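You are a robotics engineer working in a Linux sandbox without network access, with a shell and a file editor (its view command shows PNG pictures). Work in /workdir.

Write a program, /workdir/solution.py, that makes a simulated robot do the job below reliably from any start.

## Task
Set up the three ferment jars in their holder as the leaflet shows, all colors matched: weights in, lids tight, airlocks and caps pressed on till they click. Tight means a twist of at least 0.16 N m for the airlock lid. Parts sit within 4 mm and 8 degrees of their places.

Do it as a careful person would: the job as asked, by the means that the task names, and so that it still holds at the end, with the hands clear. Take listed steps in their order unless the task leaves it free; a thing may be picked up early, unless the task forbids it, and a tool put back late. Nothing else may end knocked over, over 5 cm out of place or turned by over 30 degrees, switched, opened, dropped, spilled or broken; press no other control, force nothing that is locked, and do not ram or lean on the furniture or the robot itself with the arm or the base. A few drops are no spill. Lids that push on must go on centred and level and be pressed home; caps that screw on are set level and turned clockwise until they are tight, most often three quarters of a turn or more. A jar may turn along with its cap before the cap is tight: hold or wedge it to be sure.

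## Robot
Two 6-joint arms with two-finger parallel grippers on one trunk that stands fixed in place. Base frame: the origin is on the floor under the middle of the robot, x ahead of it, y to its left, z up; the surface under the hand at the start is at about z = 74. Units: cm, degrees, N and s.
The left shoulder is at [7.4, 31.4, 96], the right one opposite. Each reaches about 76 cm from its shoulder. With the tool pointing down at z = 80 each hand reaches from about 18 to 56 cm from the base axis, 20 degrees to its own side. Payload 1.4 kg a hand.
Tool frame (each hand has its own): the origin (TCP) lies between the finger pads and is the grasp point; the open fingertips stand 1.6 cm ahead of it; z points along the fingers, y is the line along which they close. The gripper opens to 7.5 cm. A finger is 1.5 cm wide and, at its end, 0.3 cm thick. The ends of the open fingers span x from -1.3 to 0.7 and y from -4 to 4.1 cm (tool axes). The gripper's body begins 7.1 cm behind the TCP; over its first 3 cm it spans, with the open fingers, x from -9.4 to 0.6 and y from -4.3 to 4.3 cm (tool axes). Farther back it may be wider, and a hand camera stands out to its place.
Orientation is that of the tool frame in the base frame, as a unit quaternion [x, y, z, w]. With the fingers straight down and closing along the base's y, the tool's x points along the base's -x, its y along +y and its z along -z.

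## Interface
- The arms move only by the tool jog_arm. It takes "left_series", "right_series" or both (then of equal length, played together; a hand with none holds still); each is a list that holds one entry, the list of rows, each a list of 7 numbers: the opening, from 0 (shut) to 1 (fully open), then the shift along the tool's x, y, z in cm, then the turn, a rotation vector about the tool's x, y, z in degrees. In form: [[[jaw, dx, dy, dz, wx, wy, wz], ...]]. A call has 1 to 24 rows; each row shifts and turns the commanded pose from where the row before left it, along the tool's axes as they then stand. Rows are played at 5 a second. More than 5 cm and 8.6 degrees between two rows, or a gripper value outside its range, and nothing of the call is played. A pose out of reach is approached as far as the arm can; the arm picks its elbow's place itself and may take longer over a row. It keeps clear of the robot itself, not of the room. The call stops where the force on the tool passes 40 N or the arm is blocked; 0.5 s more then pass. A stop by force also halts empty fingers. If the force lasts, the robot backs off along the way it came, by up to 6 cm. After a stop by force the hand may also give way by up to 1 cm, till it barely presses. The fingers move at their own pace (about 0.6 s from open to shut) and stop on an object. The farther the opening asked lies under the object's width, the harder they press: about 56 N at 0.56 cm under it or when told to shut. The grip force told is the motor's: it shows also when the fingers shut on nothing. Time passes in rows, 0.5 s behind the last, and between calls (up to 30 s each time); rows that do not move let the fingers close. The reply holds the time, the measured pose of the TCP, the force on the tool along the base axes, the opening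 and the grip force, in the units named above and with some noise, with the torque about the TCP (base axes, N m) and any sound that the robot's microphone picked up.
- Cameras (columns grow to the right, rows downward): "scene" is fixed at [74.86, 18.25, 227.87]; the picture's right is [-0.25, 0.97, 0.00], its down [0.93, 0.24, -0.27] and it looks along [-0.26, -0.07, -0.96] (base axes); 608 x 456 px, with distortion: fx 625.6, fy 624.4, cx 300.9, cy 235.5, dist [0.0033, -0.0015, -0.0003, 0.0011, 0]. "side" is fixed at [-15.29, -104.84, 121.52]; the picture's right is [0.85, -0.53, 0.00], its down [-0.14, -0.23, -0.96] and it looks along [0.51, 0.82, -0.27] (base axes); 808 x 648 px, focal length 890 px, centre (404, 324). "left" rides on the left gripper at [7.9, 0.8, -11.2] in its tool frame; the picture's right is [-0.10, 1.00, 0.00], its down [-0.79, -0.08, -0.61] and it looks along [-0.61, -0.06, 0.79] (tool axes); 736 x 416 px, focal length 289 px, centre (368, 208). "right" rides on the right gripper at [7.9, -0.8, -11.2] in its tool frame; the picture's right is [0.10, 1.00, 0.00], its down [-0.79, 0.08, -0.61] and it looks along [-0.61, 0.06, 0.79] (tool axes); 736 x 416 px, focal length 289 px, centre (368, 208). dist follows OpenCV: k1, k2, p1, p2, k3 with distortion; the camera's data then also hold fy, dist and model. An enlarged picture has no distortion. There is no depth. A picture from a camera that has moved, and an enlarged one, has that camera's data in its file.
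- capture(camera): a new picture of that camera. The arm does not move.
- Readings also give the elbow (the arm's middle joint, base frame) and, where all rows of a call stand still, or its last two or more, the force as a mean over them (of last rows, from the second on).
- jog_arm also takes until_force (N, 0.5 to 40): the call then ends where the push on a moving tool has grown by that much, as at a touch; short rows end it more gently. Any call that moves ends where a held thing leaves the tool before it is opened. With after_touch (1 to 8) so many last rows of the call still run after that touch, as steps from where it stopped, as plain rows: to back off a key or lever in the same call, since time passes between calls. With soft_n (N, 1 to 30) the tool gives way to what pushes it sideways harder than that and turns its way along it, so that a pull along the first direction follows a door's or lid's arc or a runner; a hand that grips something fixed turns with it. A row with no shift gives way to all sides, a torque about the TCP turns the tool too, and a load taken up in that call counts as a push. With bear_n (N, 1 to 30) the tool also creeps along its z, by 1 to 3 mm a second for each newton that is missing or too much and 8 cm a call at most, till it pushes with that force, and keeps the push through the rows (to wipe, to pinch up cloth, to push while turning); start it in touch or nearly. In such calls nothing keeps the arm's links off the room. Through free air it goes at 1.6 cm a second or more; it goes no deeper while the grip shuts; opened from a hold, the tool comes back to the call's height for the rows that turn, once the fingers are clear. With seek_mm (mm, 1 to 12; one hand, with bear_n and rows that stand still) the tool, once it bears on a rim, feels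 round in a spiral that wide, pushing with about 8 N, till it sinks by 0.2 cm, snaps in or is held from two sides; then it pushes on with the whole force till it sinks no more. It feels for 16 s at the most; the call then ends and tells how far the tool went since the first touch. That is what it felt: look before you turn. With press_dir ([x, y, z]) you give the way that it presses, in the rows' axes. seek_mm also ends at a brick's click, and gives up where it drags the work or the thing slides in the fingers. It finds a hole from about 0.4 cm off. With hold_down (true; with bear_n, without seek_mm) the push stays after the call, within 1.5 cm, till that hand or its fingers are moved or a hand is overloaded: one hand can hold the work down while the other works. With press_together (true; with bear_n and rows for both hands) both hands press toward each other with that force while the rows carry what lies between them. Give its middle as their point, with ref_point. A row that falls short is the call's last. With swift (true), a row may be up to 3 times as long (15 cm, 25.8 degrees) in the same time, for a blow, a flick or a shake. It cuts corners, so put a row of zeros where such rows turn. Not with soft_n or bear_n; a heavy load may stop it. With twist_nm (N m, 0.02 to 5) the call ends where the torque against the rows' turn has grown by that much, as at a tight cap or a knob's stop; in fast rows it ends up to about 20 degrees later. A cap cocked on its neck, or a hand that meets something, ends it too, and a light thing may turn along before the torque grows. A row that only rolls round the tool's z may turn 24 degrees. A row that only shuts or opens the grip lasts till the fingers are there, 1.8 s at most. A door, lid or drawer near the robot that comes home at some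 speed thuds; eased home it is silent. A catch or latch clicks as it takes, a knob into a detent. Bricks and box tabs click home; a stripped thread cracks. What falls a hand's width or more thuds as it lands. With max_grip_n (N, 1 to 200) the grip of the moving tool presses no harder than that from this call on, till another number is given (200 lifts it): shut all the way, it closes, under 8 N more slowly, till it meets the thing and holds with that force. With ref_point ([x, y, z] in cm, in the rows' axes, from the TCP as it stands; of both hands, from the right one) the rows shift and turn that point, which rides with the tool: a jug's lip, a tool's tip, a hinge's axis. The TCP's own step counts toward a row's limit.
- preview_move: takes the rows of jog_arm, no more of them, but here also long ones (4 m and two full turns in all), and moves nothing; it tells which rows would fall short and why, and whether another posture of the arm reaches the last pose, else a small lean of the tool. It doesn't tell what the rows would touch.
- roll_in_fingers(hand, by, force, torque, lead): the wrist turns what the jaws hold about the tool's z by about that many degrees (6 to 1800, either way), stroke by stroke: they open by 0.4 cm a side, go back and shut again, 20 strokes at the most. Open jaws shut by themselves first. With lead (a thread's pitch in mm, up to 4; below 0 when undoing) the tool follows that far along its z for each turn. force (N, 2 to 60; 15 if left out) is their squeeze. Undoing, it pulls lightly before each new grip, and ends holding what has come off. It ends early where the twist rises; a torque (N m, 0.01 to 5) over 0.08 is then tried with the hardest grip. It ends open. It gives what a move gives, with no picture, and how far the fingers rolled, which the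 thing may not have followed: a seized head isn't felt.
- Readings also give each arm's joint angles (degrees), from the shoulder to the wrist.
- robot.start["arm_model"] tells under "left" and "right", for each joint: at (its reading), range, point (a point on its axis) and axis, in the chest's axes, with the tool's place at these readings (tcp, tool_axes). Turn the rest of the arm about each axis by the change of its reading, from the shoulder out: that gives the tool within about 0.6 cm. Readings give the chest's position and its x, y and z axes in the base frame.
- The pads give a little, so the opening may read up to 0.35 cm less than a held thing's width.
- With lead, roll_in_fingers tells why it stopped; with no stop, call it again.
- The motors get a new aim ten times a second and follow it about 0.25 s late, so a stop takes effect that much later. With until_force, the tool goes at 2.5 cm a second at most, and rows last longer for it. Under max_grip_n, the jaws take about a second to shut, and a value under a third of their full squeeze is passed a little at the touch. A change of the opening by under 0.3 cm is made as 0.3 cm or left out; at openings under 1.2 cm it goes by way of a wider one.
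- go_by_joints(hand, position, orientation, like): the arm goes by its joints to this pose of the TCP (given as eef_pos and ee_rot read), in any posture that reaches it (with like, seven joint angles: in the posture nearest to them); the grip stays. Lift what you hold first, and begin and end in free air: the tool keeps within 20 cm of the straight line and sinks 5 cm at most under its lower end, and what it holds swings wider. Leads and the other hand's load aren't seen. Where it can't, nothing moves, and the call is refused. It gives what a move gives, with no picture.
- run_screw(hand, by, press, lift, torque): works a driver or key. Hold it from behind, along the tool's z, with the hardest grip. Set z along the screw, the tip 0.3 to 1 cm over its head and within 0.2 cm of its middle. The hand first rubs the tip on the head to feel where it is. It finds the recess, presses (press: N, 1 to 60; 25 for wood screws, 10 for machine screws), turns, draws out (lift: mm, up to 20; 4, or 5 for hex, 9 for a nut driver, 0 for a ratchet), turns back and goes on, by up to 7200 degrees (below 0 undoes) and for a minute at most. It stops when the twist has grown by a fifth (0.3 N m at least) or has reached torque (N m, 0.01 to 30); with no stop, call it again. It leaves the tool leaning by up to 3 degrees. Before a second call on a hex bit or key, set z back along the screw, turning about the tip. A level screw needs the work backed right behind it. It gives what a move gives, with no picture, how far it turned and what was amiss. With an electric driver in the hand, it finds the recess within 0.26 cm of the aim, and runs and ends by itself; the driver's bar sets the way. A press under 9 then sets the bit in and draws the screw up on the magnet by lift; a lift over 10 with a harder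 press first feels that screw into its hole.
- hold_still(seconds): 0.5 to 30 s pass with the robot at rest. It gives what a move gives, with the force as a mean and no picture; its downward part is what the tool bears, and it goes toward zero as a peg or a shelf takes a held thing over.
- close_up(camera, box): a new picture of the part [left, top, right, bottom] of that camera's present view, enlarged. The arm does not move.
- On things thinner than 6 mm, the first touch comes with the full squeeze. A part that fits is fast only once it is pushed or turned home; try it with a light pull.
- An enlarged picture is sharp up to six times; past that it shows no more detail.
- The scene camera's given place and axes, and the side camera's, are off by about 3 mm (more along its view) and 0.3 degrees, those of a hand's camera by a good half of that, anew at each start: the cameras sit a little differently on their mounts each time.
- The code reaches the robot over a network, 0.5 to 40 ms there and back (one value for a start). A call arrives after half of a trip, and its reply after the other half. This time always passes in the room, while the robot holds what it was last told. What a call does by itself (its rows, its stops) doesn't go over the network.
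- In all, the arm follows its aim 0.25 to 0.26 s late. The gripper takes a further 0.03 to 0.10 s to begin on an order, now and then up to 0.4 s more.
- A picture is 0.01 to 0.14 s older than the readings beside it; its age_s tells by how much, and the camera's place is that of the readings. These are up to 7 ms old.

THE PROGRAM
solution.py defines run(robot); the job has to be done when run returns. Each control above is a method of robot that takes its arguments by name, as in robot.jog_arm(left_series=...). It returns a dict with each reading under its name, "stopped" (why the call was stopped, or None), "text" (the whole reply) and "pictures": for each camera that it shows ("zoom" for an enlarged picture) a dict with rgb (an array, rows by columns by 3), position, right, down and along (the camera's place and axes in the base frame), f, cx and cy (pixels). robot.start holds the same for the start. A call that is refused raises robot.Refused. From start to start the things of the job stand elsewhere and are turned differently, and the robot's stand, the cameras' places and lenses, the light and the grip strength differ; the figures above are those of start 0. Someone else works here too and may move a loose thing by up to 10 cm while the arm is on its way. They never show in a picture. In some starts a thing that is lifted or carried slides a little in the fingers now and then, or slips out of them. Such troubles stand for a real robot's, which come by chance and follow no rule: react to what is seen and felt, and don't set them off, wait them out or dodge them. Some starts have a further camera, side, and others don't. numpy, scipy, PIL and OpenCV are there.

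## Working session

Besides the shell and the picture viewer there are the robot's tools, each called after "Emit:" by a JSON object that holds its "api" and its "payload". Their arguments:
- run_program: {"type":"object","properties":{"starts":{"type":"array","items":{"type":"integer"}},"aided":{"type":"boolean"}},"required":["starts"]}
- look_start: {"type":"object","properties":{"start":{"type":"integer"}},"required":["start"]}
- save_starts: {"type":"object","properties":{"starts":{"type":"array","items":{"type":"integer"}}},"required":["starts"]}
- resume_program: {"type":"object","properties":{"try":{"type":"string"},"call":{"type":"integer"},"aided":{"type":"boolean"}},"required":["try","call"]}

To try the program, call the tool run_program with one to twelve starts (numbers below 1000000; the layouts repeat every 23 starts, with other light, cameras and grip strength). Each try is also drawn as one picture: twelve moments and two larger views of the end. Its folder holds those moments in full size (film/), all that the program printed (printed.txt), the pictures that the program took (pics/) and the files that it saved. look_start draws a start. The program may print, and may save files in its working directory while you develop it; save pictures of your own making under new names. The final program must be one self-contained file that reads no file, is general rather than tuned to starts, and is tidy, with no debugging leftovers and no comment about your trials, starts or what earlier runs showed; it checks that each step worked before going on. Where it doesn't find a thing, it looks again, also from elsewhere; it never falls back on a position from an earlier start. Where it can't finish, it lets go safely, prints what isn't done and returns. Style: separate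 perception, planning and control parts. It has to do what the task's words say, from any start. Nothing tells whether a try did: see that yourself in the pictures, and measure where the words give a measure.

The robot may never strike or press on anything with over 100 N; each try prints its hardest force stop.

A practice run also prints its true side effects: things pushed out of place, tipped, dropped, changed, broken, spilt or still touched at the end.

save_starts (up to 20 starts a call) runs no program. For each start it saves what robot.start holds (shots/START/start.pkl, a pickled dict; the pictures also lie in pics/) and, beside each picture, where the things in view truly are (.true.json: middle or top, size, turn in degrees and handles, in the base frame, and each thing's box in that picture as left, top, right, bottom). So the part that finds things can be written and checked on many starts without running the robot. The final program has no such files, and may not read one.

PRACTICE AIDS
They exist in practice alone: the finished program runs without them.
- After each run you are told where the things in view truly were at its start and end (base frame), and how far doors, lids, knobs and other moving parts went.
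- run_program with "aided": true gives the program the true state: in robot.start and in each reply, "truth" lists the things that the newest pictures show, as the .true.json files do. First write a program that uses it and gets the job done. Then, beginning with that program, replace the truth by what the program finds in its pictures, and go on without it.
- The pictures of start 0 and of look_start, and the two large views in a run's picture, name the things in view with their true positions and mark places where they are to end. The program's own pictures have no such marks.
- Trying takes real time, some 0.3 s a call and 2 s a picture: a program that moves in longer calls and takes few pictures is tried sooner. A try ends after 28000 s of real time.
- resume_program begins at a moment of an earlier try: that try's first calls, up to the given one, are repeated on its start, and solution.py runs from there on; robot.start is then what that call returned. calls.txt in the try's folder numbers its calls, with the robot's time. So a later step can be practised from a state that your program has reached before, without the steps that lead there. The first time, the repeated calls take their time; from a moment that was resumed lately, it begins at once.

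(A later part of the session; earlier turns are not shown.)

```bash
cd /workdir; cat src/e_model.py
```

```text
# ======================================================================================
# Perception: what is known of the table and of where the hands and cameras truly are
# ======================================================================================

COLOURS = ('green', 'purple', 'orange')
SHAPES = {
    'holder': holder_shape(), 'jar tray': tray_shape(10, 13),
    'parts tray': tray_shape(11, 13, STANDS), 'leaflet': leaflet_shape(),
    'jar': jar_shape(), 'weight': weight_shape(), 'lid': lid_shape(), 'airlock': airlock_shape(), 'cap': cap_shape(),
}


class Spec(NamedTuple):
    """How a kind of part goes onto the thing below it."""
    below: str
    seat: float         # the height of its foot above that thing's foot in the end
    travel: float       # how far above the seat it meets the rim
    rest: float         # how far above the seat it comes to rest, if it has to be screwed or pressed home
    leeway: float       # how far off centre it may meet the rim
    squeeze: float
    weight: float


SPECS = {
    'jar': Spec('holder', POCKET_FLOOR, 1.4, 0.0, 0.17, 40, 3.0),
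    'weight': Spec('jar', 7.5, 3.3, 0.0, 0.22, 25, 0.4),
    'lid': Spec('jar', 9.5, 1.3, 0.6, 0.14, 30, 0.15),
    'airlock': Spec('lid', 1.4, 1.2, 0.1, 0.14, 35, 0.1),
    'cap': Spec('airlock', 5.9, 1.1, 0.2, 0.1, 35, 0.05),
}


class Thing:
    """A thing on the table. Its pose is kept relative to its base: a hand, another thing or nothing."""

    def __init__(self, kind, colour=None, T=None):
        self.kind, self.colour = kind, colour
        self.base, self.local = None, T
        self.seated = False     # it rests in its place
        self.fitted = False     # and is screwed or pressed home, where it has to be
        self.tried = set()      # the grips that have been used on it

    @property
    def shape(self):
        return SHAPES[self.kind]

    def __str__(self):
        return f'{self.colour} {self.kind}' if self.colour else self.kind

    @property
    def T(self):
        base = np.eye(4) if self.base is None else self.base.T
        return None if base is None or self.local is None else base @ self.local

    @T.setter
    def T(self, T):
        self.local = T if self.base is None else inv(self.base.T) @ T

    def attach(self, base):
        T, self.base = self.T, base
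        self.T = T

    def lose(self):
        self.base, self.local, self.seated = None, None, False


class Calibration:
    """A Kalman filter over the errors of the cameras' poses and the places of the large flat things.

    An arm's errors are offsets of its six joints, of its base and of its tool.
    """

    ARM = np.r_[[1.3 * DEG] * 6, [0.8] * 3, [0.4 * DEG] * 3, [0.2] * 3, [0.4 * DEG] * 3]
    SCENE = np.r_[0.4, 0.4, 0.8, [0.35 * DEG] * 3]
    PLANAR = [0, 1, 5]

    def __init__(self, landmarks):
        deviations = {'left': self.ARM, 'right': self.ARM, 'scene': self.SCENE}
        deviations.update({thing: np.array([1.0, 1.0, 3 * DEG]) for thing in landmarks})
        ends = np.cumsum([len(d) for d in deviations.values()])
        self.index = {key: np.arange(end - len(d), end) for (key, d), end in zip(deviations.items(), ends)}
        self.covariance = np.diag(np.concatenate(list(deviations.values())) ** 2)
        self.errors = {key: np.zeros(len(deviations[key])) for key in ('left', 'right', 'scene')}

    def loosen(self, thing, shift, turn):
        """Allows for the thing having moved by about that much (cm, degrees)."""
        i = self.index[thing]
        self.covariance[i, i] += np.array([shift, shift, turn * DEG]) ** 2

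    def _model(self, shot, thing):
        lever = transport(thing.T[:3, 3] - shot.T[:3, 3])
        H = np.zeros((6, len(self.covariance)))
        H[:, self.index[shot.camera.name]] = -lever @ shot.sensitivity()
        if thing in self.index:
            H[self.PLANAR, self.index[thing]] = 1
        play = spread(0.08, 0.2) if shot.hand else spread(0.03, 0.02)
        return H, lever @ np.linalg.inv(play) @ lever.T

    def expectation(self, shot, thing):
        """The covariance of the pose at which this shot will show the thing."""
        H, noise = self._model(shot, thing)
        return H @ self.covariance @ H.T + noise

    def update(self, shot, thing, fit):
        H, noise = self._model(shot, thing)
        prior = H @ self.covariance @ H.T + noise
        gain = self.covariance @ H.T @ np.linalg.inv(prior)
        step = gain @ difference(fit.T, thing.T)
        self.covariance -= gain @ (prior - np.linalg.inv(np.linalg.inv(prior) + fit.information)) @ gain.T
        for key, i in self.index.items():
            if key in self.errors:
                self.errors[key] += step[i]
            else:
                key.T = stepped(key.T, np.eye(6)[:, self.PLANAR] @ step[i])


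class SceneCamera:
    """The fixed camera, described like an arm that never moves."""

    name, q, shape, mount = 'scene', None, None, np.eye(4)

    def __init__(self, picture, calibration):
        self.lens, self.given, self.errors = picture, View(picture).camera, calibration.errors['scene']

    def pose_at(self, _):
        return stepped(self.given, self.errors)

    def sensitivity(self, _):
        return np.eye(6)


class Shot:
    """A picture and the posture it was taken in, so that its camera's pose follows the calibration."""

    def __init__(self, camera, picture, arms):
        self.camera, self.q, self.hand, self._view = camera, camera.q, camera.shape, View(picture)
        self.other_hands = [(arm.shape, arm.T) for arm in arms if arm is not camera]
        self.correction = np.eye(4)

    @property
    def T(self):
        return self.correction @ self.camera.pose_at(self.q)

    def sensitivity(self):
        return self.camera.sensitivity(self.q)

    def view(self, things=()):
        """The picture, with the hands and these things as what may hide others."""
        hands = self.other_hands + [(self.hand, self.T)] * bool(self.hand)
        self._view.camera = self.T @ self.camera.mount
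        self._view.blockers = [(thing.shape, thing.T) for thing in things] + hands
        return self._view


def ground_height(points, boards):
    """The height of the table, or of the tray or holder, under each point."""
    height = np.full(points.shape[:-1], TABLE)
    for board in boards:
        x, y, top = BOARD_SIZES[board.kind]
        inside = (np.abs(apply(inv(board.T), points)[..., :2]) < (x / 2, y / 2)).all(-1)
        height = np.where(inside, TABLE + top, height)
    return height


def resting_pose(shape, T, boards):
    """The pose near T in which the thing's middle lies lowest: level, or tipped over the edge of a board."""
    middle = apply(T, shape.middle)
    points = apply(T, shape.skin) - middle
    points = points[points[:, 2] < points[:, 2].min() + 1.3]
    ground = ground_height(points + middle, boards)
    if np.ptp(ground) == 0:
        return shifted(T, UP * (ground[0] - points[:, 2].min() - middle[2]))
    points = points[::len(points) // 250 + 1]
    tips = np.array([np.zeros(3)] + [level(a * DEG) * tip * DEG for tip in range(3, 25, 3) for a in range(0, 360, 30)])
    moved = points @ Rotation.from_rotvec(tips).as_matrix().transpose(0, 2, 1)
    heights = (ground_height(moved + middle, boards) - moved[..., 2]).max(1)
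    best = (heights + 0.1 * np.linalg.norm(tips, axis=1)).argmin()
    return shifted(turned(T, tips[best], middle), UP * (heights[best] - middle[2]))


def candidate_poses(thing, spot, floor):
    """The ways in which a thing may lie with its coloured part at that spot."""
    if thing.kind == 'airlock':
        turns = [rot(UP * yaw * DEG) @ rot((0, 90 * DEG, 0)) for yaw in range(0, 360, 15)]
        return [pose(np.r_[spot[:2], floor + thing.shape.radius] - 2.5 * R[:, 2], R) for R in turns]
    yaws = range(0, 90, 15) if thing.kind == 'jar' else [0]
    return [pose((*spot[:2], floor), rot(UP * yaw * DEG)) for yaw in yaws]


def pose_doubt(thing, T, shift, height, tilt, spin):
    """The information matrix for a thing at about T. A round thing's turn about its axis is left alone."""
    if thing.kind != 'airlock' or T[2, 2] > 0.7:
        turn = spread(1, (tilt, tilt, spin if thing.kind == 'jar' else 0.5), T[:3, :3])[3:, 3:]
    else:
        aside = unit(np.cross(UP, T[:3, 2]))
        turn = spread(1, (tilt, spin, 0.5), np.column_stack([aside, np.cross(T[:3, 2], aside), T[:3, 2]]))[3:, 3:]
    information = spread((shift, shift, height), 1)
    information[3:, 3:] = turn
    lever = transport(T[:3, :3] @ thing.shape.middle)
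    return lever.T @ information @ lever


def find_part(sights, thing, world):
    """Looks for a thing among what the known things leave unexplained. Gives its pose and a score up to 1."""
    known = world.known([thing])
    boards = [other for other in known if other.kind in BOARD_SIZES]
    for sight in sights:
        sight.account_for(known)
    z = TABLE + {'jar': 5.0, 'airlock': 2.4}.get(thing.kind, 1.6)
    matches = []
    for spot in colour_spots(sights, own_paint(thing), z, 5, world.holder):
        matches += match_paints(sights, thing, candidate_poses(thing, spot, ground_height(spot, boards)), spot, 2.0)
    solid = [other for other in known if other not in boards]
    points = np.vstack([thing.shape.extent[::4], thing.shape.middle])
    room = clearance(np.array([T for _, T in matches] + [np.eye(4)]), points, solid, False)
    matches = [(score + 0.3 * min(0, spare + 0.6), T, False) for (score, T), spare in zip(matches, room)]
    for tray in boards if thing.kind == 'airlock' else ():
        for x, y in STANDS if tray.kind == 'parts tray' else ():
            T = tray.T @ pose((x, y, STAND_SEAT))
            matches += [(*match, True) for match in match_paints(sights, thing, [T], T[:3, 3] + 3 * UP, 0.3)]
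    matches.sort(key=lambda match: -match[0])
    guesses = []
    for score, T, in_stand in matches[:10]:
        if score < max(-0.2, matches[0][0] - 0.12):
            break
        nudges = [] if in_stand else [np.zeros(3)] + [0.6 * level(a * DEG) for a in range(0, 360, 90)]
        for rest in [shifted(resting_pose(thing.shape, shifted(T, nudge), boards), -nudge) for nudge in nudges] or [T]:
            gaps = [np.abs(difference(rest, other)) / np.r_[1.5, 1.5, 0.5, [8 * DEG] * 2, 20 * DEG] for _, other in guesses]
            if all(gap.max() > 1 for gap in gaps) and sum(gap[:2].max() < 3 for gap in gaps) < 4:
                guesses.append((score, rest))
    best = (0.0, None)
    for score, T in guesses:
        views = clearest_views([sight.shot.view(known) for sight in sights], thing.shape, T)
        fit = search_pose(views, thing.shape, T, pose_doubt(thing, T, 0.35, 0.15, 3, 7), 0.3, 1, 400)
        best = max(best, ((score + fit.merit) / 2, fit.T), key=lambda pair: pair[0])
    return best[::-1]


def clearest_views(views, shape, T, count=4):
    """The views that show the most of a shape, in the most detail."""
    points = apply(T, shape.extent[::3])
    worth = [view.shows(points).mean() ** 2 * view.scale(T[:3, 3]) for view in views]
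    return [views[i] for i in np.argsort(worth)[::-1][:count] if worth[i] >= 0.3 * max(worth)]


class World:
    """The things of the job, each with its pose once it has been found."""

    KINDS = ('jar', 'weight', 'lid', 'airlock', 'cap')

    def __init__(self):
        self.holder, self.leaflet = Thing('holder'), Thing('leaflet')
        self.trays = [Thing('parts tray'), Thing('jar tray')]
        self.boards = [self.holder, *self.trays]
        self.parts = {kind: [Thing(kind, None if kind == 'weight' else colour) for colour in COLOURS]
                      for kind in self.KINDS}
        self.things = [*self.boards, self.leaflet, *itertools.chain(*self.parts.values())]

    def known(self, but=()):
        return [thing for thing in self.things if thing not in but and thing.T is not None]

    def place_of(self, part):
        """The part's place in the row of three."""
        return self.parts[part.kind].index(part)

    def below(self, part):
        kind = SPECS[part.kind].below
        return self.holder if kind == 'holder' else self.parts[kind][self.place_of(part)]

    def seat(self, part, below=None):
        """The pose in which a part is to end, given that of the thing below it."""
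        x, y = ((self.place_of(part) - 1) * POCKET_PITCH, POCKET_OFFSET) if part.kind == 'jar' else (0, 0)
        return (self.below(part).T if below is None else below) @ pose((x, y, SPECS[part.kind].seat))

    def put_in_seat(self, part, fitted):
        """Notes that a part rests in its place, and from now on moves with the holder."""
        part.base, part.seated, part.fitted = self.holder, True, fitted
        part.T = shifted(self.seat(part), UP * (0 if fitted else SPECS[part.kind].rest))

    def loose(self):
        return [thing for thing in self.known() if thing.kind in SPECS and thing.base is None]

    def fixed_to(self, thing):
        return [thing] + [other for other in self.known() if other.base is thing]

    def missing(self):
        return [thing for thing in self.things if thing.local is None]


class Eyes:
    """Takes pictures and keeps the world and the calibration up to date with them."""

    def __init__(self, robot, world, calibration, arms):
        self.robot, self.world, self.calibration, self.arms = robot, world, calibration, arms
        self.scene = SceneCamera(robot.start['pictures']['scene'], calibration)
        self.gains = {}

    def shoot(self, camera, points=None, most=3.0):
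        """A picture; enlarged, by most at the most, to what it takes to show these points."""
        if points is None:
            picture = self.robot.capture(camera=camera.name)['pictures'][camera.name]
        else:
            view = View(camera.lens, camera.pose_at(camera.q) @ camera.mount)
            size = np.array(view.size, float)
            pixels = np.clip(view.project(points), 0, size)
            span = size * np.clip((np.ptp(pixels, axis=0) / size).max(), 1 / most, 1)
            low = np.clip((pixels.min(0) + pixels.max(0) - span) / 2, 0, size - span)
            corners = [int(value) for value in np.r_[low, low + span]]
            picture = self.robot.close_up(camera=camera.name, box=corners)['pictures']['zoom']
        if camera is not self.scene:
            camera.locate(View(picture).camera @ inv(camera.mount))
        return Shot(camera, picture, self.arms)

    def overview(self):
        """Enlarged pictures of the whole table from the fixed camera."""
        return [self.shoot(self.scene, box((22, y, TABLE), (76, y + 44, TABLE + 2)), 4) for y in (-52, -14, 24)]

    def sights(self, shots):
        for name in {shot.camera.name for shot in shots} - set(self.gains):
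            self.gains[name] = colour_balance([shot.view() for shot in shots if shot.camera.name == name])
        return [Sight(shot, self.gains[shot.camera.name]) for shot in shots]

    def calibrate(self, shots, boards):
        """Refines the cameras' poses and the boards' places, beginning with the most telling pictures.

        Gives the boards that ought to show but are not where they were thought to be.
        """
        world, pairs, merits = self.world, [], {}
        for shot, board in itertools.product(shots, (board for board in boards if board.local is not None)):
            shape, others = Group(world.fixed_to(board)), world.known(world.fixed_to(board))
            length = seen_edges(shot.view(others), shape, board.T, 1.0)[3].sum()
            pairs += [(length + 1000 * (shot.hand is None), shot, board, shape, others)] * int(length > 35)
        for _, shot, board, shape, others in sorted(pairs, key=lambda pair: -pair[0]):
            doubt = self.calibration.expectation(shot, board)
            wide = np.sqrt(np.diag(doubt)[:2].max()) > 0.5
            fit = search_pose([shot.view(others)], shape, board.T, np.linalg.inv(doubt), 0.5, *((3, 2000) if wide else (1, 300)))
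            merits[board] = max(merits.get(board, 0), fit.merit)
            if fit.merit > 0.35 and fit.surprise < 30:
                self.calibration.update(shot, board, fit)
        return [board for board, merit in merits.items() if merit <= 0.35]

    def follow_boards(self, shots):
        """Calibrates, and allows for boards having been nudged. Gives those that have gone farther."""
        for board in self.world.boards:
            self.calibration.loosen(board, 0.08, 0.3)
        strayed = self.calibrate(shots, self.world.boards)
        for board in strayed:
            self.calibration.loosen(board, 1.0, 3.0)
        return self.calibrate(shots, strayed)

    def find_boards(self, sights):
        """Finds those of the holder and the trays that are missing, with the camera that shows them best."""
        world = self.world
        trays_lost = any(tray.local is None for tray in world.trays)
        cameras = [[s for s in sights if s.shot.camera.name == name] for name in ('scene', 'left', 'right')]
        for board in (board for board in world.boards if board.local is None):
            x, y, top = BOARD_SIZES[board.kind]
            pattern, yaws = (HOLDER_PATTERN, 360) if board is world.holder else (board_pattern(x / 2, y / 2), 180)
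            taken = [other.T for other in world.boards if other.local is not None]
            best = (None, 0.25)
            for own in filter(None, cameras):
                found = find_flat(own, pattern, TABLE + top, np.arange(0, yaws, 6) * DEG, taken)
                best = max(best, found, key=lambda pair: pair[1])
                if best[1] > 0.4:
                    break
            board.T = best[0]
            self.calibration.loosen(board, 1.0, 2.0)
        if trays_lost and all(tray.local is not None for tray in world.trays):
            self.tell_trays_apart(sights)

    def tell_trays_apart(self, sights):
        """The trays differ in their width and in the stands that one of them has."""
        places, merits, poses = [tray.T for tray in self.world.trays], {}, {}
        for (i, tray), (j, place) in itertools.product(enumerate(self.world.trays), enumerate(places)):
            views = clearest_views([sight.shot.view() for sight in sights], tray.shape, place, 3)
            merits[i, j] = -1
            for T in (place @ pose(rotation=rot(UP * k * np.pi / 2)) for k in range(4)):
                merit = sum(search_pose([view], tray.shape, T, spread((1, 1, 0.4), (1, 1, 2)), 0.6, 1, 500).score for view in views)
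                if merit > merits[i, j]:
                    merits[i, j], poses[i, j] = merit, T
        swap = int(merits[0, 1] + merits[1, 0] > merits[0, 0] + merits[1, 1])
        for i, tray in enumerate(self.world.trays):
            tray.T = poses[i, i ^ swap]

    def find_leaflet(self, sights):
        leaflet = self.world.leaflet
        near = [sight for sight in sights if sight.shot.hand]
        T, score = find_flat(near, LEAFLET_PATTERN, TABLE + 0.3, np.arange(-45, 46, 3) * DEG)
        if score > 0.3:
            views = clearest_views([sight.shot.view() for sight in near], leaflet.shape, T)
            leaflet.T = search_pose(views, leaflet.shape, T, spread((0.5, 1.5, 0.05), (0.1, 0.1, 1.5)), 1.0, 2, 600).T

    def find_parts(self, sights, parts):
        for part in sorted(parts, key=lambda part: -part.shape.radius):
            T, score = find_part(sights, part, self.world)
            if score > 0.2:
                part.base, part.T = None, T

    def forget_moved(self, sights):
        """Forgets the places of the loose parts whose colours no longer show there. Gives these parts."""
        gone = []
        for part in self.world.loose():
            shares = [colour_share(sight, part, self.world.known([part])) for sight in sights]
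            if max((share for share in shares if share is not None), default=1) < 0.2:
                gone.append(part)
        for part in gone:
            part.lose()
        return gone

    def make_out(self, shots):
        """Finds whatever is missing or has moved in pictures of the whole table."""
        world, sights = self.world, self.sights(shots)
        for board in self.follow_boards(shots):
            board.lose()
        lost = [board for board in world.boards if board.local is None]
        self.find_boards(sights)
        self.calibrate(shots, lost)
        for sight in sights:
            sight.account_for(())
        if world.leaflet.local is None:
            self.find_leaflet(sights)
        self.forget_moved(sights)
        self.find_parts(sights, [thing for thing in world.missing() if thing.kind in SPECS])

    def watch(self, arm):
        """Looks round with a hand, and anew for loose parts that have moved. Tells if the holder is in its place."""
        shots = [self.shoot(arm)]
        strayed = self.follow_boards(shots)
        sights = self.sights(shots)
        self.find_parts(sights, self.forget_moved(sights))
        return self.world.holder not in strayed

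    def measure(self, shots, thing, information):
        """Fits a thing, with whatever is fixed to it, near where it is thought to be."""
        group = self.world.fixed_to(thing)
        views = [shot.view(self.world.known(group)) for shot in shots]
        shape, spacing = (Group(group), 0.3) if thing.kind in BOARD_SIZES else (thing.shape, 0.15)
        fits = [search_pose(views, shape, thing.T, information, spacing, 4, 1500)]
        if fits[0].score < 0.42:
            fits.append(search_pose(views, shape, thing.T, information / 3, spacing, 8, 4000))
        return max(fits, key=lambda fit: fit.score - 0.004 * surprise(fit.T, thing.T, information) ** 0.8)

    def inspect(self, arm, part):
        """Measures a part that the hand is about to take or has just set down."""
        shot = self.shoot(arm, apply(part.T, 1.15 * part.shape.corners - (0, 0, 0.3)), 3)
        doubt = (0.2, 0.25, 1.5, 1) if part.seated else (0.4, 0.25, 4, 8)
        return self.measure([shot], part, pose_doubt(part, part.T, *doubt))

    def measure_held(self, shots, arm, slide):
        """Measures how a part sits between the fingers, where it may have slid by about that much."""
        part, T = arm.held, arm.T
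        information = spread((slide, 0.15, slide), (1.5, 15 * slide, 2.0), T[:3, :3])
        if part.kind != 'jar':
            information[3:, 3:] += np.outer(part.T[:3, 2], part.T[:3, 2]) / (0.5 * DEG) ** 2
        lever = transport(apply(T, PINCH) - part.T[:3, 3])
        return self.measure(shots, part, lever.T @ information @ lever)

    def view_seat(self, part, arm, spotter):
        """Shots of a part at its seat, by the hand and by a spotter, and that seat as the hand's camera has it.

        The spotter's shot is shifted till both show the thing below the part at the same place.
        """
        world, below = self.world, self.world.below(part)
        around = apply(world.seat(part), box((-5, -6, 0), (5, 5, 2))) if below is world.holder else apply(below.T, below.shape.extent)
        region = np.vstack([apply(part.T, 1.1 * part.shape.extent), around[around[:, 2] > around[:, 2].max() - 7.2]])
        shots = [self.shoot(arm, region, 4)]
        doubt = spread(0.2, 0.4) if below is world.holder else pose_doubt(below, below.T, 0.17, 0.12, 0.8, 1)
        T = self.measure(shots, below, doubt).T
        if spotter:
            shot = self.shoot(spotter, region, 6)
            fit = self.measure([shot], below, np.linalg.inv(self.calibration.expectation(shot, below) + np.linalg.inv(spread(0.15, 0.3))))
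            if fit.score > 0.25:
                shot.correction = T @ inv(fit.T)
                shots.append(shot)
        return shots, world.seat(part, T)
```

```bash
cd /workdir; cat src/f_plan.py src/f_tasks.py
```

```text
# ======================================================================================
# Planning: kinematics, clearance and routes
# ======================================================================================

class Chain:
    """The kinematics of one arm as its readings have it. Joint angles may come in batches."""

    USEFUL = ([-180, -180, 22, -180, 25, -180], [180, 180, 165, 180, 155, 180])     # keeps clear of singular postures

    def __init__(self, model, chest):
        real = [i for i, (low, high) in enumerate(model['range']) if high > low]
        self.real = real
        self.low, self.high = np.radians(np.clip(np.array(model['range'])[real].T, *self.USEFUL))
        self.points = np.array(model['point'])[real] + chest
        self.axes = unit(np.array(model['axis'])[real])
        u, _, vt = np.linalg.svd(np.array(model['tool_axes']).T)
        self.tool = pose(np.array(model['tcp']) + chest, u @ vt)
        self.tool, self.points, axes = self.frames(-np.radians(model['at'])[real])
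        self.axes, self.tool[:3, :3] = np.round(axes), np.round(self.tool[:3, :3])
        self.wrist = np.array([self.points[5, 0], self.points[0, 1], self.points[5, 2]])
        self.points[4:] = self.wrist

    def frames(self, q):
        """The tool's pose, and a point and the axis of each joint."""
        q = np.asarray(q, float)
        T = np.broadcast_to(np.eye(4), q.shape[:-1] + (4, 4))
        points, axes = [], []
        for i, (point, axis) in enumerate(zip(self.points, self.axes)):
            points.append(T[..., :3, :3] @ point + T[..., :3, 3])
            axes.append(T[..., :3, :3] @ axis)
            K, angle = np.cross(np.eye(3), axis), q[..., i, None, None]
            turn = np.zeros_like(T) + np.eye(4)
            turn[..., :3, :3] += np.sin(angle) * K + (1 - np.cos(angle)) * K @ K
            turn[..., :3, 3] = point - turn[..., :3, :3] @ point
            T = T @ turn
        return T @ self.tool, np.stack(points, -2), np.stack(axes, -2)

    def forward(self, q):
        return self.frames(q)[0]

    def jacobian(self, q, point=None):
        T, points, axes = self.frames(q)
        return np.c_[np.cross(axes, (T[:3, 3] if point is None else point) - points), axes].T

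    def inverse(self, T):
        """The joint angles with the elbow up; not-a-number where the arm is too short."""
        base, shoulder, elbow, forearm = self.points[:4]
        wrist = T[..., :3, :3] @ apply(inv(self.tool), self.wrist) + T[..., :3, 3] - base
        bearing = np.arctan2(wrist[..., 1], wrist[..., 0])
        z = T[..., :3, 2]
        ahead = z[..., 0] * np.cos(bearing) + z[..., 1] * np.sin(bearing)
        aside = z[..., 1] * np.cos(bearing) - z[..., 0] * np.sin(bearing)
        pitch = np.arctan2(ahead, z[..., 2]) % (2 * np.pi)

        def flat(v):
            return v[2] + 1j * v[0]

        goal = (wrist[..., 2] + 1j * np.hypot(wrist[..., 0], wrist[..., 1]) - flat(shoulder - base)
                - flat(self.wrist - forearm) * np.exp(1j * pitch))
        upper, lower = flat(elbow - shoulder), flat(forearm - elbow)
        cosine = (np.abs(goal) ** 2 - abs(upper) ** 2 - abs(lower) ** 2) / (2 * abs(upper * lower))
        with np.errstate(invalid='ignore'):
            bend = np.arccos(cosine) - np.angle(lower / upper)
            lean = np.angle(goal / (upper + lower * np.exp(1j * bend)))
        q = np.stack([bearing * self.axes[0, 2], lean, bend, pitch - lean - bend,
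                      np.arccos(np.clip(aside * self.tool[1, 2], -1, 1)), 0 * bearing], -1)
        rest = np.swapaxes(self.forward(q)[..., :3, :3], -1, -2) @ T[..., :3, :3]
        q[..., 5] = np.arctan2(rest[..., 1, 0], rest[..., 0, 0]) * (self.axes[5] @ self.tool[:3, 2])
        return q

    def strain(self, q):
        """How awkward a posture is: 0 at ease, growing near the joints' ends and the arm's full stretch."""
        room = np.minimum(q - self.low, self.high - q) / DEG
        comfort = np.array([20, 20, 45, 12, 35, 25])
        with np.errstate(invalid='ignore'):
            cost = (np.maximum(0, 1 - room / comfort) ** 2 * [1, 1, 3, 1, 1, 1]).sum(-1)
            return np.where((room > 1.5).all(-1), cost, np.inf)


def hand_rotation(yaw, tilt, lean=0.0):
    """Fingers down with the camera behind them; tilt swings them ahead, lean to their left (radians)."""
    return rot(UP * yaw) @ rot((lean, 0, 0)) @ rot((0, -tilt, 0)) @ np.diag([-1.0, 1, -1])


class HandPoints:
    """Points all over the hand in its tool frame, to measure its clearance."""

    def __init__(self):
        hulls = gripper_shape(0).hulls
        finger = np.vstack([surface_points(hulls[2], 0.7), hulls[2].points, surface_points(hulls[3], 1.5)])
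        self.fingers = np.vstack([finger, finger * (1, -1, 1)])
        self.sides = np.repeat([[0, 0.5, 0], [0, -0.5, 0]], len(finger), axis=0)
        camera = Convex(box((6.7, -2.1, -13.2), (9.7, 2.1, -10.2)))
        stick = Convex(box((-1.5, -1.2, -12.2), (6.7, 1.2, -11.2)))
        self.body = np.vstack([surface_points(hulls[4], 2.0), surface_points(hulls[5], 3.0),
                               surface_points(camera, 1.3), surface_points(stick, 2.0)])

    def at(self, width):
        return np.vstack([self.fingers + self.sides * width, self.body])


HAND_POINTS = HandPoints()
PLATFORM = Shape()
PLATFORM.solid(box((-15, -45, 60), (15.5, 45, 89)))


def clearance(poses, points, things, table=True):
    """For each pose, the least distance (up to 2) from the points, carried at that pose, to the things."""
    world = poses[:, :3, :3] @ points.T + poses[:, :3, 3:]
    low, high = world.min(2), world.max(2)
    least = np.minimum(2.0, low[:, 2] - TABLE if table else np.full(len(poses), 2.0))
    for shape, T in [(PLATFORM, np.eye(4))] + [(thing.shape, thing.T) for thing in things]:
        corners = apply(T, shape.corners)
        first, last = corners.min(0) - 2, corners.max(0) + 2
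        near = np.flatnonzero(((low < last) & (high > first)).all(1))
        if len(near):
            rows, columns = np.nonzero(((world[near] > first[:, None]) & (world[near] < last[:, None])).all(1))
            local = apply(inv(T), world[near[rows], :, columns])
            np.minimum.at(least, near[rows], np.min([hull.distance(local) for hull in shape.hulls], axis=0))
    return least


def straight(A, B, step=1.0, turn=5 * DEG):
    """Poses from A (left out) to B along a straight line."""
    d = difference(B, A)
    count = int(max(np.linalg.norm(d[:3]) / step, np.linalg.norm(d[3:]) / turn) - 1e-6) + 1
    return np.array([stepped(A, d * k / count) for k in range(1, count + 1)])


def within_reach(arm, poses):
    """Joint angles for these poses; those out of reach are drawn in, or tilted where the wrist's range ends."""
    poses = poses.copy()
    for _ in range(60):
        joints = arm.joints_for(poses)
        short = ~(joints[:, 2] > arm.chain.low[2])
        if not short.any():
            break
        poses[short, :3, 3] -= 0.7 * unit((poses[short, :3, 3] - arm.chain.points[0]) * (1, 1, 0))
    return np.clip(joints, arm.chain.low + 1.5 * DEG, arm.chain.high - 1.5 * DEG)


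def plan_route(arm, goal, points, things):
    """Joint angles that lead up, across and down to the goal: as low, and as little drawn in, as is clear."""
    start, end = arm.T, arm.joints_for(goal)
    if not np.isfinite(arm.chain.strain(end)):
        return None
    count = int(max(np.abs(end - arm.q).max() / (5 * DEG), np.linalg.norm(goal[:3, 3] - start[:3, 3]) / 1.5)) + 2
    across = arm.pose_at(np.linspace(arm.q, end, count))
    allowed = clearance(np.array([start, goal]), points, things)
    best = (-np.inf, None)
    heights = np.r_[0, np.arange(min(start[2, 3], goal[2, 3]) + 1.5, 108, 1.5)]
    radial = (across[:, :3, 3] - arm.chain.points[0]) * (1, 1, 0)
    for reach, height in [(99, height) for height in heights] + list(itertools.product((34, 26, 18), heights[::2])):
        raised = moved(across, np.maximum(0, height - across[:, 2:3, 3]) * UP)
        drawn = moved(raised, np.minimum(0, reach - np.linalg.norm(radial, axis=1))[:, None] * unit(radial))
        joints = within_reach(arm, np.concatenate([straight(start, raised[0], 1.5), straight(raised[0], drawn[0], 1.5), drawn[1:],
                                                   straight(drawn[-1], raised[-1], 1.5), straight(raised[-1], goal, 1.5)]))
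        path = arm.pose_at(joints)
        away = np.linalg.norm(path[:, None, :3, 3] - [start[:3, 3], goal[:3, 3]], axis=2)
        needed = np.minimum(1.6, (allowed - 0.25 + 0.15 * np.maximum(away - 4, 0)).min(1))
        spare = (clearance(path, points, things) - needed).min()
        best = max(best, (spare, joints), key=first)
        if spare >= 0:
            break
    return best[1] if best[0] > -0.8 else None


PARKING = (48, 27, 99, 0)


def polar_pose(arm, outward, reach, height, tilt):
    """A hand pose by its bearing from the shoulder (degrees towards the arm's own side), reach, height and tilt."""
    shoulder = arm.chain.points[0] * (1, 1, 0)
    bearing = np.sign(shoulder[1]) * outward * DEG
    return pose(shoulder + reach * level(bearing) + height * UP, hand_rotation(bearing, tilt * DEG))


# ======================================================================================
# Planning: which hand takes a part, how, and whether it sets it down on the way
# ======================================================================================

PINCH = np.array([0.1, 0.0, 1.0])       # the point between the pads that comes onto a part's axis
REGRASP_COST = 1.5


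def way_out(poses):
    """The direction in which the hand leaves a grasp: up, and back along its fingers."""
    y, z = poses[..., :3, 1], poses[..., :3, 2]
    return unit(UP - y * y[..., 2:] - z)


def standoff(arm, T):
    """The pose from which the hand looks at what it grasps at T: as far back as it gets with ease."""
    backs = np.array([4.5, 3.5, 2.5, 1.5, 0.8])
    poses = np.array([shifted(T, back * way_out(T)) for back in backs])
    return poses[np.argmin(arm.strain(poses) - backs)]


def spins(kind):
    """The turns about its axis that leave a part as it was."""
    return np.array([pose(rotation=rot(UP * a * DEG)) for a in range(0, 360, 90 if kind == 'jar' else 10)])


class Grip:
    """One way to hold a part: offsets are the hand's poses in the part's frame, all round its axis."""

    def __init__(self, kind, height, width, tilt, turn=0, cost=0.0, final=True, deeper=0.0):
        R = hand_rotation(turn * DEG, tilt * DEG)
        self.offsets = spins(kind) @ pose(height * UP - R @ (PINCH - deeper * UP), R)
        self.height, self.width, self.tilt, self.final = height, width, tilt, final
        self.cost = cost + 0.4 * (min(abs(tilt - 10), 70) / 45) ** 2


GRIPS = {
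    'jar': [Grip('jar', 9.8, 5.15, tilt, turn) for tilt in range(0, 50, 7) for turn in range(0, 90, 15)],
    'weight': [Grip('weight', 2.45, 1.3, tilt) for tilt in range(0, 56, 5)],
    'lid': [Grip('lid', 1.05, 5.76, tilt) for tilt in range(0, 56, 5)],
    'cap': [Grip('cap', 1.0, 3.9, tilt) for tilt in range(0, 61, 5)],
    'airlock': [Grip('airlock', height, width, tilt, 0, cost, height > 2)
                for height, width, cost in ((5.6, 3.2, 0), (4.4, 3.2, 0.1), (3.1, 3.2, 0.3), (0.6, 1.0, 0.8))
                for tilt in np.r_[0:82:7.5, 90:150:15, -135:-44:15]],
}
TURNING_GRIPS = [Grip('lid', 0.85, 5.76, tilt, deeper=0.3) for tilt in range(0, 66, 5)]


def untried(part, grips):
    return [grip for grip in grips if grip not in part.tried] or grips


def reach_cost(arm, poses, rise):
    """How awkward it is for the arm to be at each pose and to rise from there."""
    cost = np.full(len(poses), np.inf)
    hanging = poses[:, 2, 2] < -0.1
    cost[hanging] = np.maximum(arm.strain(poses[hanging]), arm.strain(moved(poses[hanging], rise * UP)))
    return cost


def room_at(poses, opening, things):
    """The hand's clearance on its way into each pose. It may come nearer to what bears the part."""
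    way = np.concatenate([moved(poses, back * way_out(poses)) for back in (0, 1.5, 4)])
    points = HAND_POINTS.at(opening)
    bearing = [thing for thing in things if thing.kind in BOARD_SIZES
               or np.linalg.norm(thing.T[:2, 3] - apply(poses[0], PINCH)[:2]) < 1]
    room = np.minimum(clearance(way, points, bearing) + 0.5,
                      clearance(way, points, [thing for thing in things if thing not in bearing], False))
    return room.reshape(3, -1).min(0)


def best_pose(arm, poses, opening, things, rise):
    """The cost of the easiest of these hand poses, and that pose."""
    cost = reach_cost(arm, poses, rise)
    order = np.argsort(cost)[:(cost < 5).sum()]
    best = (np.inf, None)
    for some in np.split(order, [3, 9]):
        if len(some) and cost[some[0]] < best[0] - 0.05:
            room = room_at(poses[some], opening, things)
            total = cost[some] + np.where(room > -0.4, 3 * np.maximum(0, 0.8 - room) ** 2, np.inf)
            best = min(best, (total.min(), poses[some[total.argmin()]]), key=first)
    return best


def best_grasp(arm, grip, T, things):
    return best_pose(arm, T @ grip.offsets, grip.width + 1.2, things, 2.5)


def best_release(arm, kind, offsets, width, seat, things):
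    """The same for letting go at a seat, with the height from which a weight drops the last bit."""
    best = (np.inf, None, 0)
    for drop in (0.1, 0.45, 0.8, 1.2) if kind == 'weight' else (0,):
        if drop < best[0]:
            cost, T = best_pose(arm, shifted(seat, drop * UP) @ offsets, width + 0.8, things, SPECS[kind].travel + 1.5 - drop)
            best = min(best, (cost + drop, T, drop), key=first)
    return best


def widest_opening(T, width, things):
    openings = np.minimum(width + np.array([2.4, 2.0, 1.6, 1.2, 0.9]), 7.45)
    return max(openings, key=lambda opening: min(room_at(T[None], opening, things)[0], (opening - width) / 2))


class Costs:
    """What each arm and grip costs with a part at T: bounds from reach alone, the rest only when asked for."""

    def __init__(self, arms, grips, T, exact):
        poses = T @ np.concatenate([grip.offsets for grip in grips])
        self.bounds = {(arm, grip): grip.cost / 2 + cost.min() for arm in arms
                       for grip, cost in zip(grips, np.split(reach_cost(arm, poses, 2.5), len(grips)))}
        self.of = functools.cache(lambda key: key[1].cost / 2 + exact(*key))


def cheapest(keys, count, *costs):
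    """The keys with the lowest sum of these costs, each with that sum."""
    found = []
    for bound, key in sorted(((sum(c.bounds.get(key, np.inf) for c in costs), key) for key in keys), key=first):
        if bound >= (found[-1][0] - 0.05 if len(found) == count else np.inf):
            break
        found = sorted(found + [(sum(c.of(key) for c in costs), key)], key=first)[:count]
    return [(cost, key) for cost, key in found if np.isfinite(cost)]


def free_spots(part, things):
    """Poses in which a part may rest on the bare table between two grasps, each with its cost."""
    grid = table_grid((24, -35), (49, 50), TABLE, 5.0).reshape(-1, 3)
    ring = np.vstack([outline(0.3, radius, count=16) for radius in (1, 3.2, 5.5)])
    room = clearance(np.array([pose(spot) for spot in grid]), ring, things, False)
    if part.kind == 'airlock':
        turns = [rot(UP * yaw * DEG) @ rot((0, 90 * DEG, 0)) for yaw in range(0, 360, 30)]
        rests = [pose(part.shape.radius * UP - R @ part.shape.middle, R) for R in turns]
    else:
        rests = [pose(rotation=rot(UP * yaw * DEG)) for yaw in range(0, 90, 30 if part.kind == 'jar' else 90)]
    poses = np.array([shifted(T, spot) for spot in grid[room > 0.5] for T in rests])
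    return poses, np.repeat(0.2 * (2 - room[room > 0.5]), len(rests))


class Move(NamedTuple):
    """An arm takes a part with a grip, to its seat or else to a spot on the table."""
    cost: float
    arm: object = None
    grip: Grip = None
    spot: np.ndarray = None


def leg_costs(arms, costs, spots):
    """The likeliest arms and grips for one leg, and what each costs when that leg ends at each spot."""
    keys, totals = [], [np.full(len(spots), np.inf)]
    for arm, steep in itertools.product(arms, range(-1, 2)):
        own = [key for key in costs.bounds if key[0] is arm and np.clip(key[1].tilt // 60, -1, 1) == steep]
        for cost, (arm, grip) in cheapest(own, 3, costs):
            poses = spots[:, None] @ grip.offsets
            room = (poses[:12, :, 2, :3] @ HAND_POINTS.at(grip.width + 1.2).T).min(-1) + poses[:12, :, 2, 3] - TABLE
            room = np.resize(room, poses.shape[:2])
            there = np.where(room > 0.1, 3 * np.maximum(0, 0.3 - room) ** 2, np.inf)
            there[room > 0.1] += reach_cost(arm, poses[room > 0.1], 0)
            keys.append((arm, grip))
            totals.insert(-1, cost + grip.cost / 2 + there.min(1))
    return keys, np.array(totals)


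def plan_move(arms, part, seat, things, rough=False):
    """The next move for a part: straight to its seat, or by way of the table for a better grasp."""
    grips = untried(part, GRIPS[part.kind])
    picks = Costs(arms, grips, part.T, lambda arm, grip: best_grasp(arm, grip, part.T, things)[0])
    places = Costs(arms, [grip for grip in grips if grip.final], seat,
                   lambda arm, grip: best_release(arm, part.kind, grip.offsets, grip.width, seat, things)[0])
    best = min([Move(cost, *key) for cost, key in cheapest(picks.bounds, 1, picks, places)], default=Move(np.inf))
    if best.cost < REGRASP_COST:
        return best
    detour = REGRASP_COST + sum(min(cheapest(c.bounds, 1, c), default=[np.inf])[0] for c in (picks, places))
    if rough or best.cost <= detour:
        return best._replace(cost=min(best.cost, detour))
    spots, crowding = free_spots(part, things)
    extra = REGRASP_COST + crowding + 0.01 * np.linalg.norm(spots[:, :2, 3] - (part.T[:2, 3] + seat[:2, 3]) / 2, axis=1)
    (takers, there), (bringers, onward) = leg_costs(arms, picks, spots), leg_costs(arms, places, spots)
    totals = there.min(0) + onward.min(0) + extra
    for i in np.argsort(totals)[:60]:
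        if totals[i] >= best.cost - 0.05:
            break
        legs = (takers[there[:, i].argmin()], bringers[onward[:, i].argmin()])
        cost = picks.of(legs[0]) + places.of(legs[1]) + extra[i]
        cost += sum(grip.cost / 2 + best_grasp(arm, grip, spots[i], things)[0] for arm, grip in legs)
        best = min(best, Move(cost, *legs[0], spots[i]), key=first)
    return best


def plan_next(arms, world, parts):
    """Of these parts, the one to fit next: that which the others would hinder the most if they went first."""
    def urgency(part):
        now = plan_move(arms, part, world.seat(part), world.known([part]), True).cost
        others = [Thing(other.kind, T=world.seat(other)) for other in parts if other is not part]
        later = plan_move(arms, part, world.seat(part), world.known(parts) + others, True).cost
        distance = min(np.linalg.norm((world.seat(part)[:3, 3] - arm.chain.points[0])[:2]) for arm in arms)
        return min(later, 20) - min(now, 25) + 0.02 * distance

    return parts[0] if len(parts) == 1 else max(parts, key=urgency)


def plan_set_down(arm, things):
    """The nearest free spot on the table where the arm can put down what it holds; None if there is none."""
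    part = arm.held
    spots, crowding = free_spots(part, things)
    offsets = spins(part.kind) @ inv(part.local)
    costs = reach_cost(arm, (spots[:, None] @ offsets).reshape(-1, 4, 4), 2.5).reshape(len(spots), -1).min(1)
    costs += crowding + 0.03 * np.linalg.norm(spots[:, :2, 3] - part.T[:2, 3], axis=1)
    return next((spot for spot in spots[np.argsort(costs)[:40]]
                 if best_pose(arm, spot @ offsets, arm.grip.width + 1.2, things, 2.5)[0] < 4), None)


class Hold(NamedTuple):
    """An arm takes hold of a seated part with its hand at T, and can turn it by arc from there."""
    cost: float
    arm: object = None
    grip: Grip = None
    T: np.ndarray = None
    arc: float = 0.0


def plan_press(arms, part, things):
    """The hold from which a seated part can be pressed the hardest."""
    holds = [Hold(np.inf)]
    for arm, grip in itertools.product(arms, untried(part, GRIPS[part.kind])):
        cost, T = best_grasp(arm, grip, part.T, things) if grip.final else (np.inf, None)
        if np.isfinite(cost):
            holds.append(Hold(cost + grip.cost + 200 / min(arm.hardest_push(T), 45), arm, grip, T))
    return min(holds, key=first)


def plan_turn(arms, lid, things):
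    """The hold from which a seated lid can be turned the farthest with ease, up to half a turn."""
    holds, points = [Hold(np.inf)], HAND_POINTS.at(7.3)
    for arm, grip in itertools.product(arms, untried(lid, TURNING_GRIPS)):
        poses = (lid.T @ grip.offsets)[::-1]
        q = arm.joints_for(poses)
        strain = np.maximum(arm.chain.strain(q), arm.strain(moved(poses, 1.5 * UP)))
        free = strain < 2.0
        if free.any():
            free[free] = clearance(poses[free], points, things) > 0.15
        onward = free & np.roll(free, -1) & (np.abs(np.roll(q, -1, axis=0) - q).max(1) < 0.6)
        for start in np.flatnonzero(onward):
            for steps in range(1, np.argmin(np.r_[np.roll(onward, -start)[:18], False]) + 1):
                cost = 30 / steps + strain[start] + np.roll(strain, -start)[:steps + 1].max() / 2 + grip.cost
                holds.append(Hold(cost, arm, grip, poses[start], steps * 10 * DEG))
    return min(holds, key=first)


def plan_lookouts(spotter, arm, points, things):
    """Poses from which the free hand sees these points from another side than the working hand, the best first."""
    target = points.mean(0)
    own = unit(apply(arm.T, arm.mount[:3, 3]) - target)
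    poses, costs = [], []
    for azimuth, elevation, distance, slant in itertools.product(range(0, 360, 12), (10, 20, 32), (27, 32, 39), (12, 30, 48)):
        ray = np.cos(elevation * DEG) * level(azimuth * DEG) + np.sin(elevation * DEG) * UP
        R = hand_rotation((azimuth + 180) * DEG, (90 - elevation - slant) * DEG)
        poses.append(pose(target + distance * ray - R @ spotter.mount[:3, 3], R))
        costs.append(3 * (ray @ own) ** 2 + 0.03 * distance + 0.015 * elevation)
    costs = np.array(costs) + spotter.strain(np.array(poses))
    blockers, working = [(thing.shape, thing.T) for thing in [*things, arm]], arm.skeleton(arm.T)
    best = []
    for i in np.argsort(costs)[:120]:
        if costs[i] >= min(best[-1][0] if len(best) == 4 else 5, 5):
            break
        T = poses[i]
        apart = np.linalg.norm(spotter.skeleton(T)[:, None] - working, axis=2).min()
        if apart > 12 and clearance(T[None], HAND_POINTS.at(spotter.OPEN), things)[0] >= 2:
            view = View(spotter.lens, T @ spotter.mount, blockers + [(gripper_shape(spotter.OPEN), T)])
            hidden = 1 - view.shows(points, 10, 0.4).mean()
            best = sorted(best + [(costs[i] + 4 * hidden + 0.1 * max(0, 17 - apart), T)], key=first)[:4]
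    return [T for _, T in best]
```

```bash
cd /workdir; ls runs | tail -12; for s in 101 106; do echo == $s; ./L 021_start$s 0 9999 | sed -n '/CHECKPOINT.*cap/,$p' | grep -v "look " | head -50; done
```

```text
020_start25
020_start32
021_start100
021_start101
021_start102
021_start103
021_start104
021_start105
021_start106
021_start107
021_start108
021_start109
== 101
[252 347s] CHECKPOINT orange cap
[252 347s] HOLD orange cap left h1.0 t45 at [43.81 -7.57 74.91]
[260 366s] shut orange cap w 3.79 grip 35.4 est-true [-0.16 0.33 -0.24] tilt 0/0
[266 378s] post_spotter right
[268 378s] line_up est [0.32 -0.09 2.99] lean 1.4 TRUE [0.4 0. 2.85] tilt 0/0
[275 383s] line_up est [0.08 0.07 1.43] lean 1.2 TRUE [0.1 0.1 1.25] tilt 2/0
[280 387s] line_up est [0.21 -0.04 1.22] lean 0.6 TRUE [0.2 -0.1 1.05] tilt 0/0
[291 396s] line_up est [-0.01 -0.01 1.24] lean 1.9 TRUE [0. 0. 1.05] tilt 2/0
[295 399s] lower h=0.29 lateral [0.31 0.04] F [-2.5 -0.3 2.5]
[297 399s] line_up est [0.1 0.05 0.51] lean 1.5 TRUE [0.1 0.1 0.35] tilt 1/1
[299 406s] push 13 clicks 1 F [1.8 -0.3 3.2] w 3.77 at [63.37 21.75 93.21]
[300 409s] ODD jog_arm {'heard': 'snap'}
[300 409s] push 19 clicks 2 F [-6. 0.9 -0.8] w 3.77 at [63.29 21.73 93.05]
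[304 412s] post_spotter right
[306 412s] confirm orange cap est [-0.01 -0.01 0.44] lean 0.4 TRUE [0. 0. 0.25] tilt 0/0
[306 412s] PRINT orange cap: the orange cap is not yet home
[306 412s] HOLD orange cap left h1.0 t40 at [63.59 21.61 91.4]
[317 428s] shut orange cap w 3.77 grip 35.2 est-true [-0.14 0.16 -0.06] tilt 0/0
[319 432s] push 13 clicks 2 F [-6.6 1. -0.4] w 3.76 at [63.47 21.58 93.55]
[320 436s] push 19 clicks 2 F [-6.2 1.5 0.8] w 3.76 at [63.59 21.58 93.56]
[321 438s] ODD jog_arm {'stopped': 'stopped in row 9 (left hand): the arm was blocked; the commanded pose '}
[327 447s] post_spotter right
[329 447s] confirm orange cap est [-0.01 -0.01 0.44] lean 0.2 TRUE [0. 0. 0.25] tilt 0/0
[329 447s] PRINT orange cap: the orange cap is not yet home
[329 447s] HOLD orange cap left h1.0 t35 at [63.57 21.53 91.4]
[340 463s] shut orange cap w 3.79 grip 35.7 est-true [-0.01 0.13 -0.08] tilt 0/0
[342 467s] push 13 clicks 2 F [-7. 0.9 1.9] w 3.77 at [63.24 21.47 93.]
[343 470s] push 19 clicks 2 F [3.6 -0.6 7.] w 3.77 at [63.37 21.43 93.04]
[344 472s] ODD jog_arm {'stopped': 'stopped in row 8 (left hand): the arm was blocked; the commanded pose '}
[350 482s] post_spotter right
[352 482s] confirm orange cap est [-0.01 -0.01 0.43] lean 0.2 TRUE [0. 0. 0.25] tilt 0/0
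[352 482s] PRINT orange cap: the orange cap is not yet home
[352 482s] HOLD orange cap left h1.0 t50 at [63.73 21.47 91.4]
[360 496s] shut orange cap w 3.79 grip 34.6 est-true [-0.14 0.19 -0.04] tilt 0/0
[362 500s] push 13 clicks 2 F [-6. 1.8 2.3] w 3.77 at [63.26 21.42 92.71]
[363 503s] push 19 clicks 2 F [-6. 2. 2.5] w 3.77 at [63.43 21.45 92.7]
[364 505s] ODD jog_arm {'stopped': 'stopped in row 9 (left hand): the arm was blocked; the commanded pose '}
[370 515s] post_spotter right
[372 515s] confirm orange cap est [-0.06 -0.07 0.37] lean 1.6 TRUE [0. 0. 0.25] tilt 0/0
[372 515s] PRINT orange cap: the orange cap is not yet home
[372 515s] HOLD orange cap left h1.0 t55 at [63.56 20.89 91.4]
[379 528s] shut orange cap w 3.76 grip 34.6 est-true [-0.59 0.14 0.1] tilt 1/0
[381 532s] push 13 clicks 2 F [1.1 -1.1 4.9] w 3.74 at [62.97 21.18 93.25]
[382 535s] push 19 clicks 2 F [-2.4 1.4 3.2] w 3.74 at [63.02 21.19 93.22]
[383 537s] ODD jog_arm {'stopped': 'stopped in row 10 (left hand): the arm was blocked; the commanded pose'}
[389 547s] post_spotter right
[391 547s] confirm orange cap est [-0.1 -0.08 0.38] lean 1.2 TRUE [0. 0. 0.25] tilt 0/0
[391 547s] PRINT orange cap: the orange cap is not yet home
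[391 547s] HOLD orange cap left h1.0 t60 at [63.56 20.89 91.4]
[401 562s] shut orange cap w 3.76 grip 35.8 est-true [-0.72 0.15 0.06] tilt 1/0
== 106
[187 306s] CHECKPOINT purple cap
[187 306s] HOLD purple cap left h1.0 t45 at [40.1 -22.45 74.6]
[196 324s] shut purple cap w 3.77 grip 32.1 est-true [0.19 -0.09 -0.12] tilt 0/0
[202 338s] post_spotter right
[204 338s] line_up est [0.21 0.42 2.93] lean 1.7 TRUE [0.2 0.5 2.75] tilt 0/0
[209 342s] line_up est [0.07 0. 1.49] lean 1.2 TRUE [0.1 0. 1.35] tilt 2/0
[214 347s] lower h=0.40 lateral [0.33 0.03] F [0.9 -0.2 2.6]
[216 347s] line_up est [0.09 0.01 0.51] lean 0.9 TRUE [0.1 0. 0.35] tilt 2/1
[218 353s] ODD jog_arm {'heard': 'snap'}
[218 353s] push 13 clicks 2 F [0.6 -0.2 2.6] w 3.75 at [52.57 21.75 93.06]
[222 357s] post_spotter right
[224 357s] confirm purple cap est [-0.02 -0.03 0.43] lean 0.1 TRUE [0. 0. 0.25] tilt 0/0
[224 357s] PRINT purple cap: the purple cap is not yet home
[224 357s] HOLD purple cap left h1.0 t20 at [52.82 22.08 91.4]
[231 371s] shut purple cap w 3.75 grip 32.0 est-true [0.31 -0.1 -0.18] tilt 0/0
[233 375s] push 13 clicks 2 F [-1.6 0.4 0.5] w 3.75 at [52.92 21.77 93.1]
[234 378s] push 19 clicks 2 F [-2.9 0.5 1.6] w 3.75 at [52.93 21.78 93.1]
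[235 381s] push 25 clicks 2 F [-2.4 -0.2 2.5] w 3.75 at [52.95 21.78 93.08]
[236 384s] ODD jog_arm {'stopped': 'stopped in row 10 (left hand): the arm was blocked; the commanded pose'}
[242 393s] post_spotter right
[244 393s] confirm purple cap est [-0. 0.01 0.45] lean 0.4 TRUE [0. 0. 0.25] tilt 0/0
[244 393s] PRINT purple cap: the purple cap is not yet home
[244 393s] HOLD purple cap left h1.0 t15 at [52.98 22.01 91.4]
[255 409s] shut purple cap w 3.75 grip 32.6 est-true [0.34 0.08 -0.21] tilt 0/0
[257 413s] push 13 clicks 2 F [1.9 -0.8 7.7] w 3.75 at [53.05 21.87 93.08]
[258 417s] push 19 clicks 2 F [-2.9 1.1 4.2] w 3.75 at [53.02 21.84 93.04]
[259 420s] push 25 clicks 2 F [-6.5 1.2 2.6] w 3.75 at [53.04 21.84 93.06]
[260 422s] ODD jog_arm {'stopped': 'stopped in row 7 (left hand): the arm was blocked; the commanded pose '}
[266 431s] post_spotter right
[268 431s] confirm purple cap est [0. -0. 0.45] lean 0.4 TRUE [0. 0. 0.25] tilt 0/0
[268 431s] PRINT purple cap: the purple cap is not yet home
[268 431s] HOLD purple cap left h1.0 t25 at [52.95 22.01 91.4]
[275 444s] shut purple cap w 3.77 grip 32.0 est-true [0.37 0.01 -0.1] tilt 0/1
[277 448s] push 13 clicks 2 F [-3.1 0.6 5.7] w 3.75 at [52.88 21.9 92.75]
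[278 452s] push 19 clicks 2 F [-5.6 0.4 4.4] w 3.75 at [52.91 21.89 92.75]
[279 455s] push 25 clicks 2 F [-5.1 1.2 3.] w 3.75 at [53.07 21.89 92.73]
[280 457s] ODD jog_arm {'stopped': 'stopped in row 7 (left hand): the arm was blocked; the commanded pose '}
[286 466s] post_spotter right
[288 466s] confirm purple cap est [0. 0.02 0.45] lean 0.4 TRUE [0. 0. 0.25] tilt 0/0
[288 466s] PRINT purple cap: the purple cap is not yet home
[288 466s] HOLD purple cap left h1.0 t30 at [52.97 21.99 91.4]
[295 479s] shut purple cap w 3.77 grip 32.1 est-true [0.42 -0. -0.07] tilt 0/1
[297 483s] push 13 clicks 2 F [-3.4 0.2 3.4] w 3.75 at [52.89 22.04 92.9]
[298 486s] push 19 clicks 2 F [-3.2 -0.6 5.] w 3.75 at [52.97 22.06 92.91]
[299 490s] push 25 clicks 2 F [-3.4 -2.3 3.6] w 3.75 at [53.04 22.05 92.89]
[300 492s] ODD jog_arm {'stopped': 'stopped in row 8 (left hand): the arm was blocked; the commanded pose '}
[306 501s] post_spotter right
[308 501s] confirm purple cap est [0. 0.02 0.45] lean 0.4 TRUE [0. 0. 0.25] tilt 0/0
[308 501s] PRINT purple cap: the purple cap is not yet home
[308 501s] HOLD purple cap left h1.0 t35 at [53. 22.01 91.4]
```

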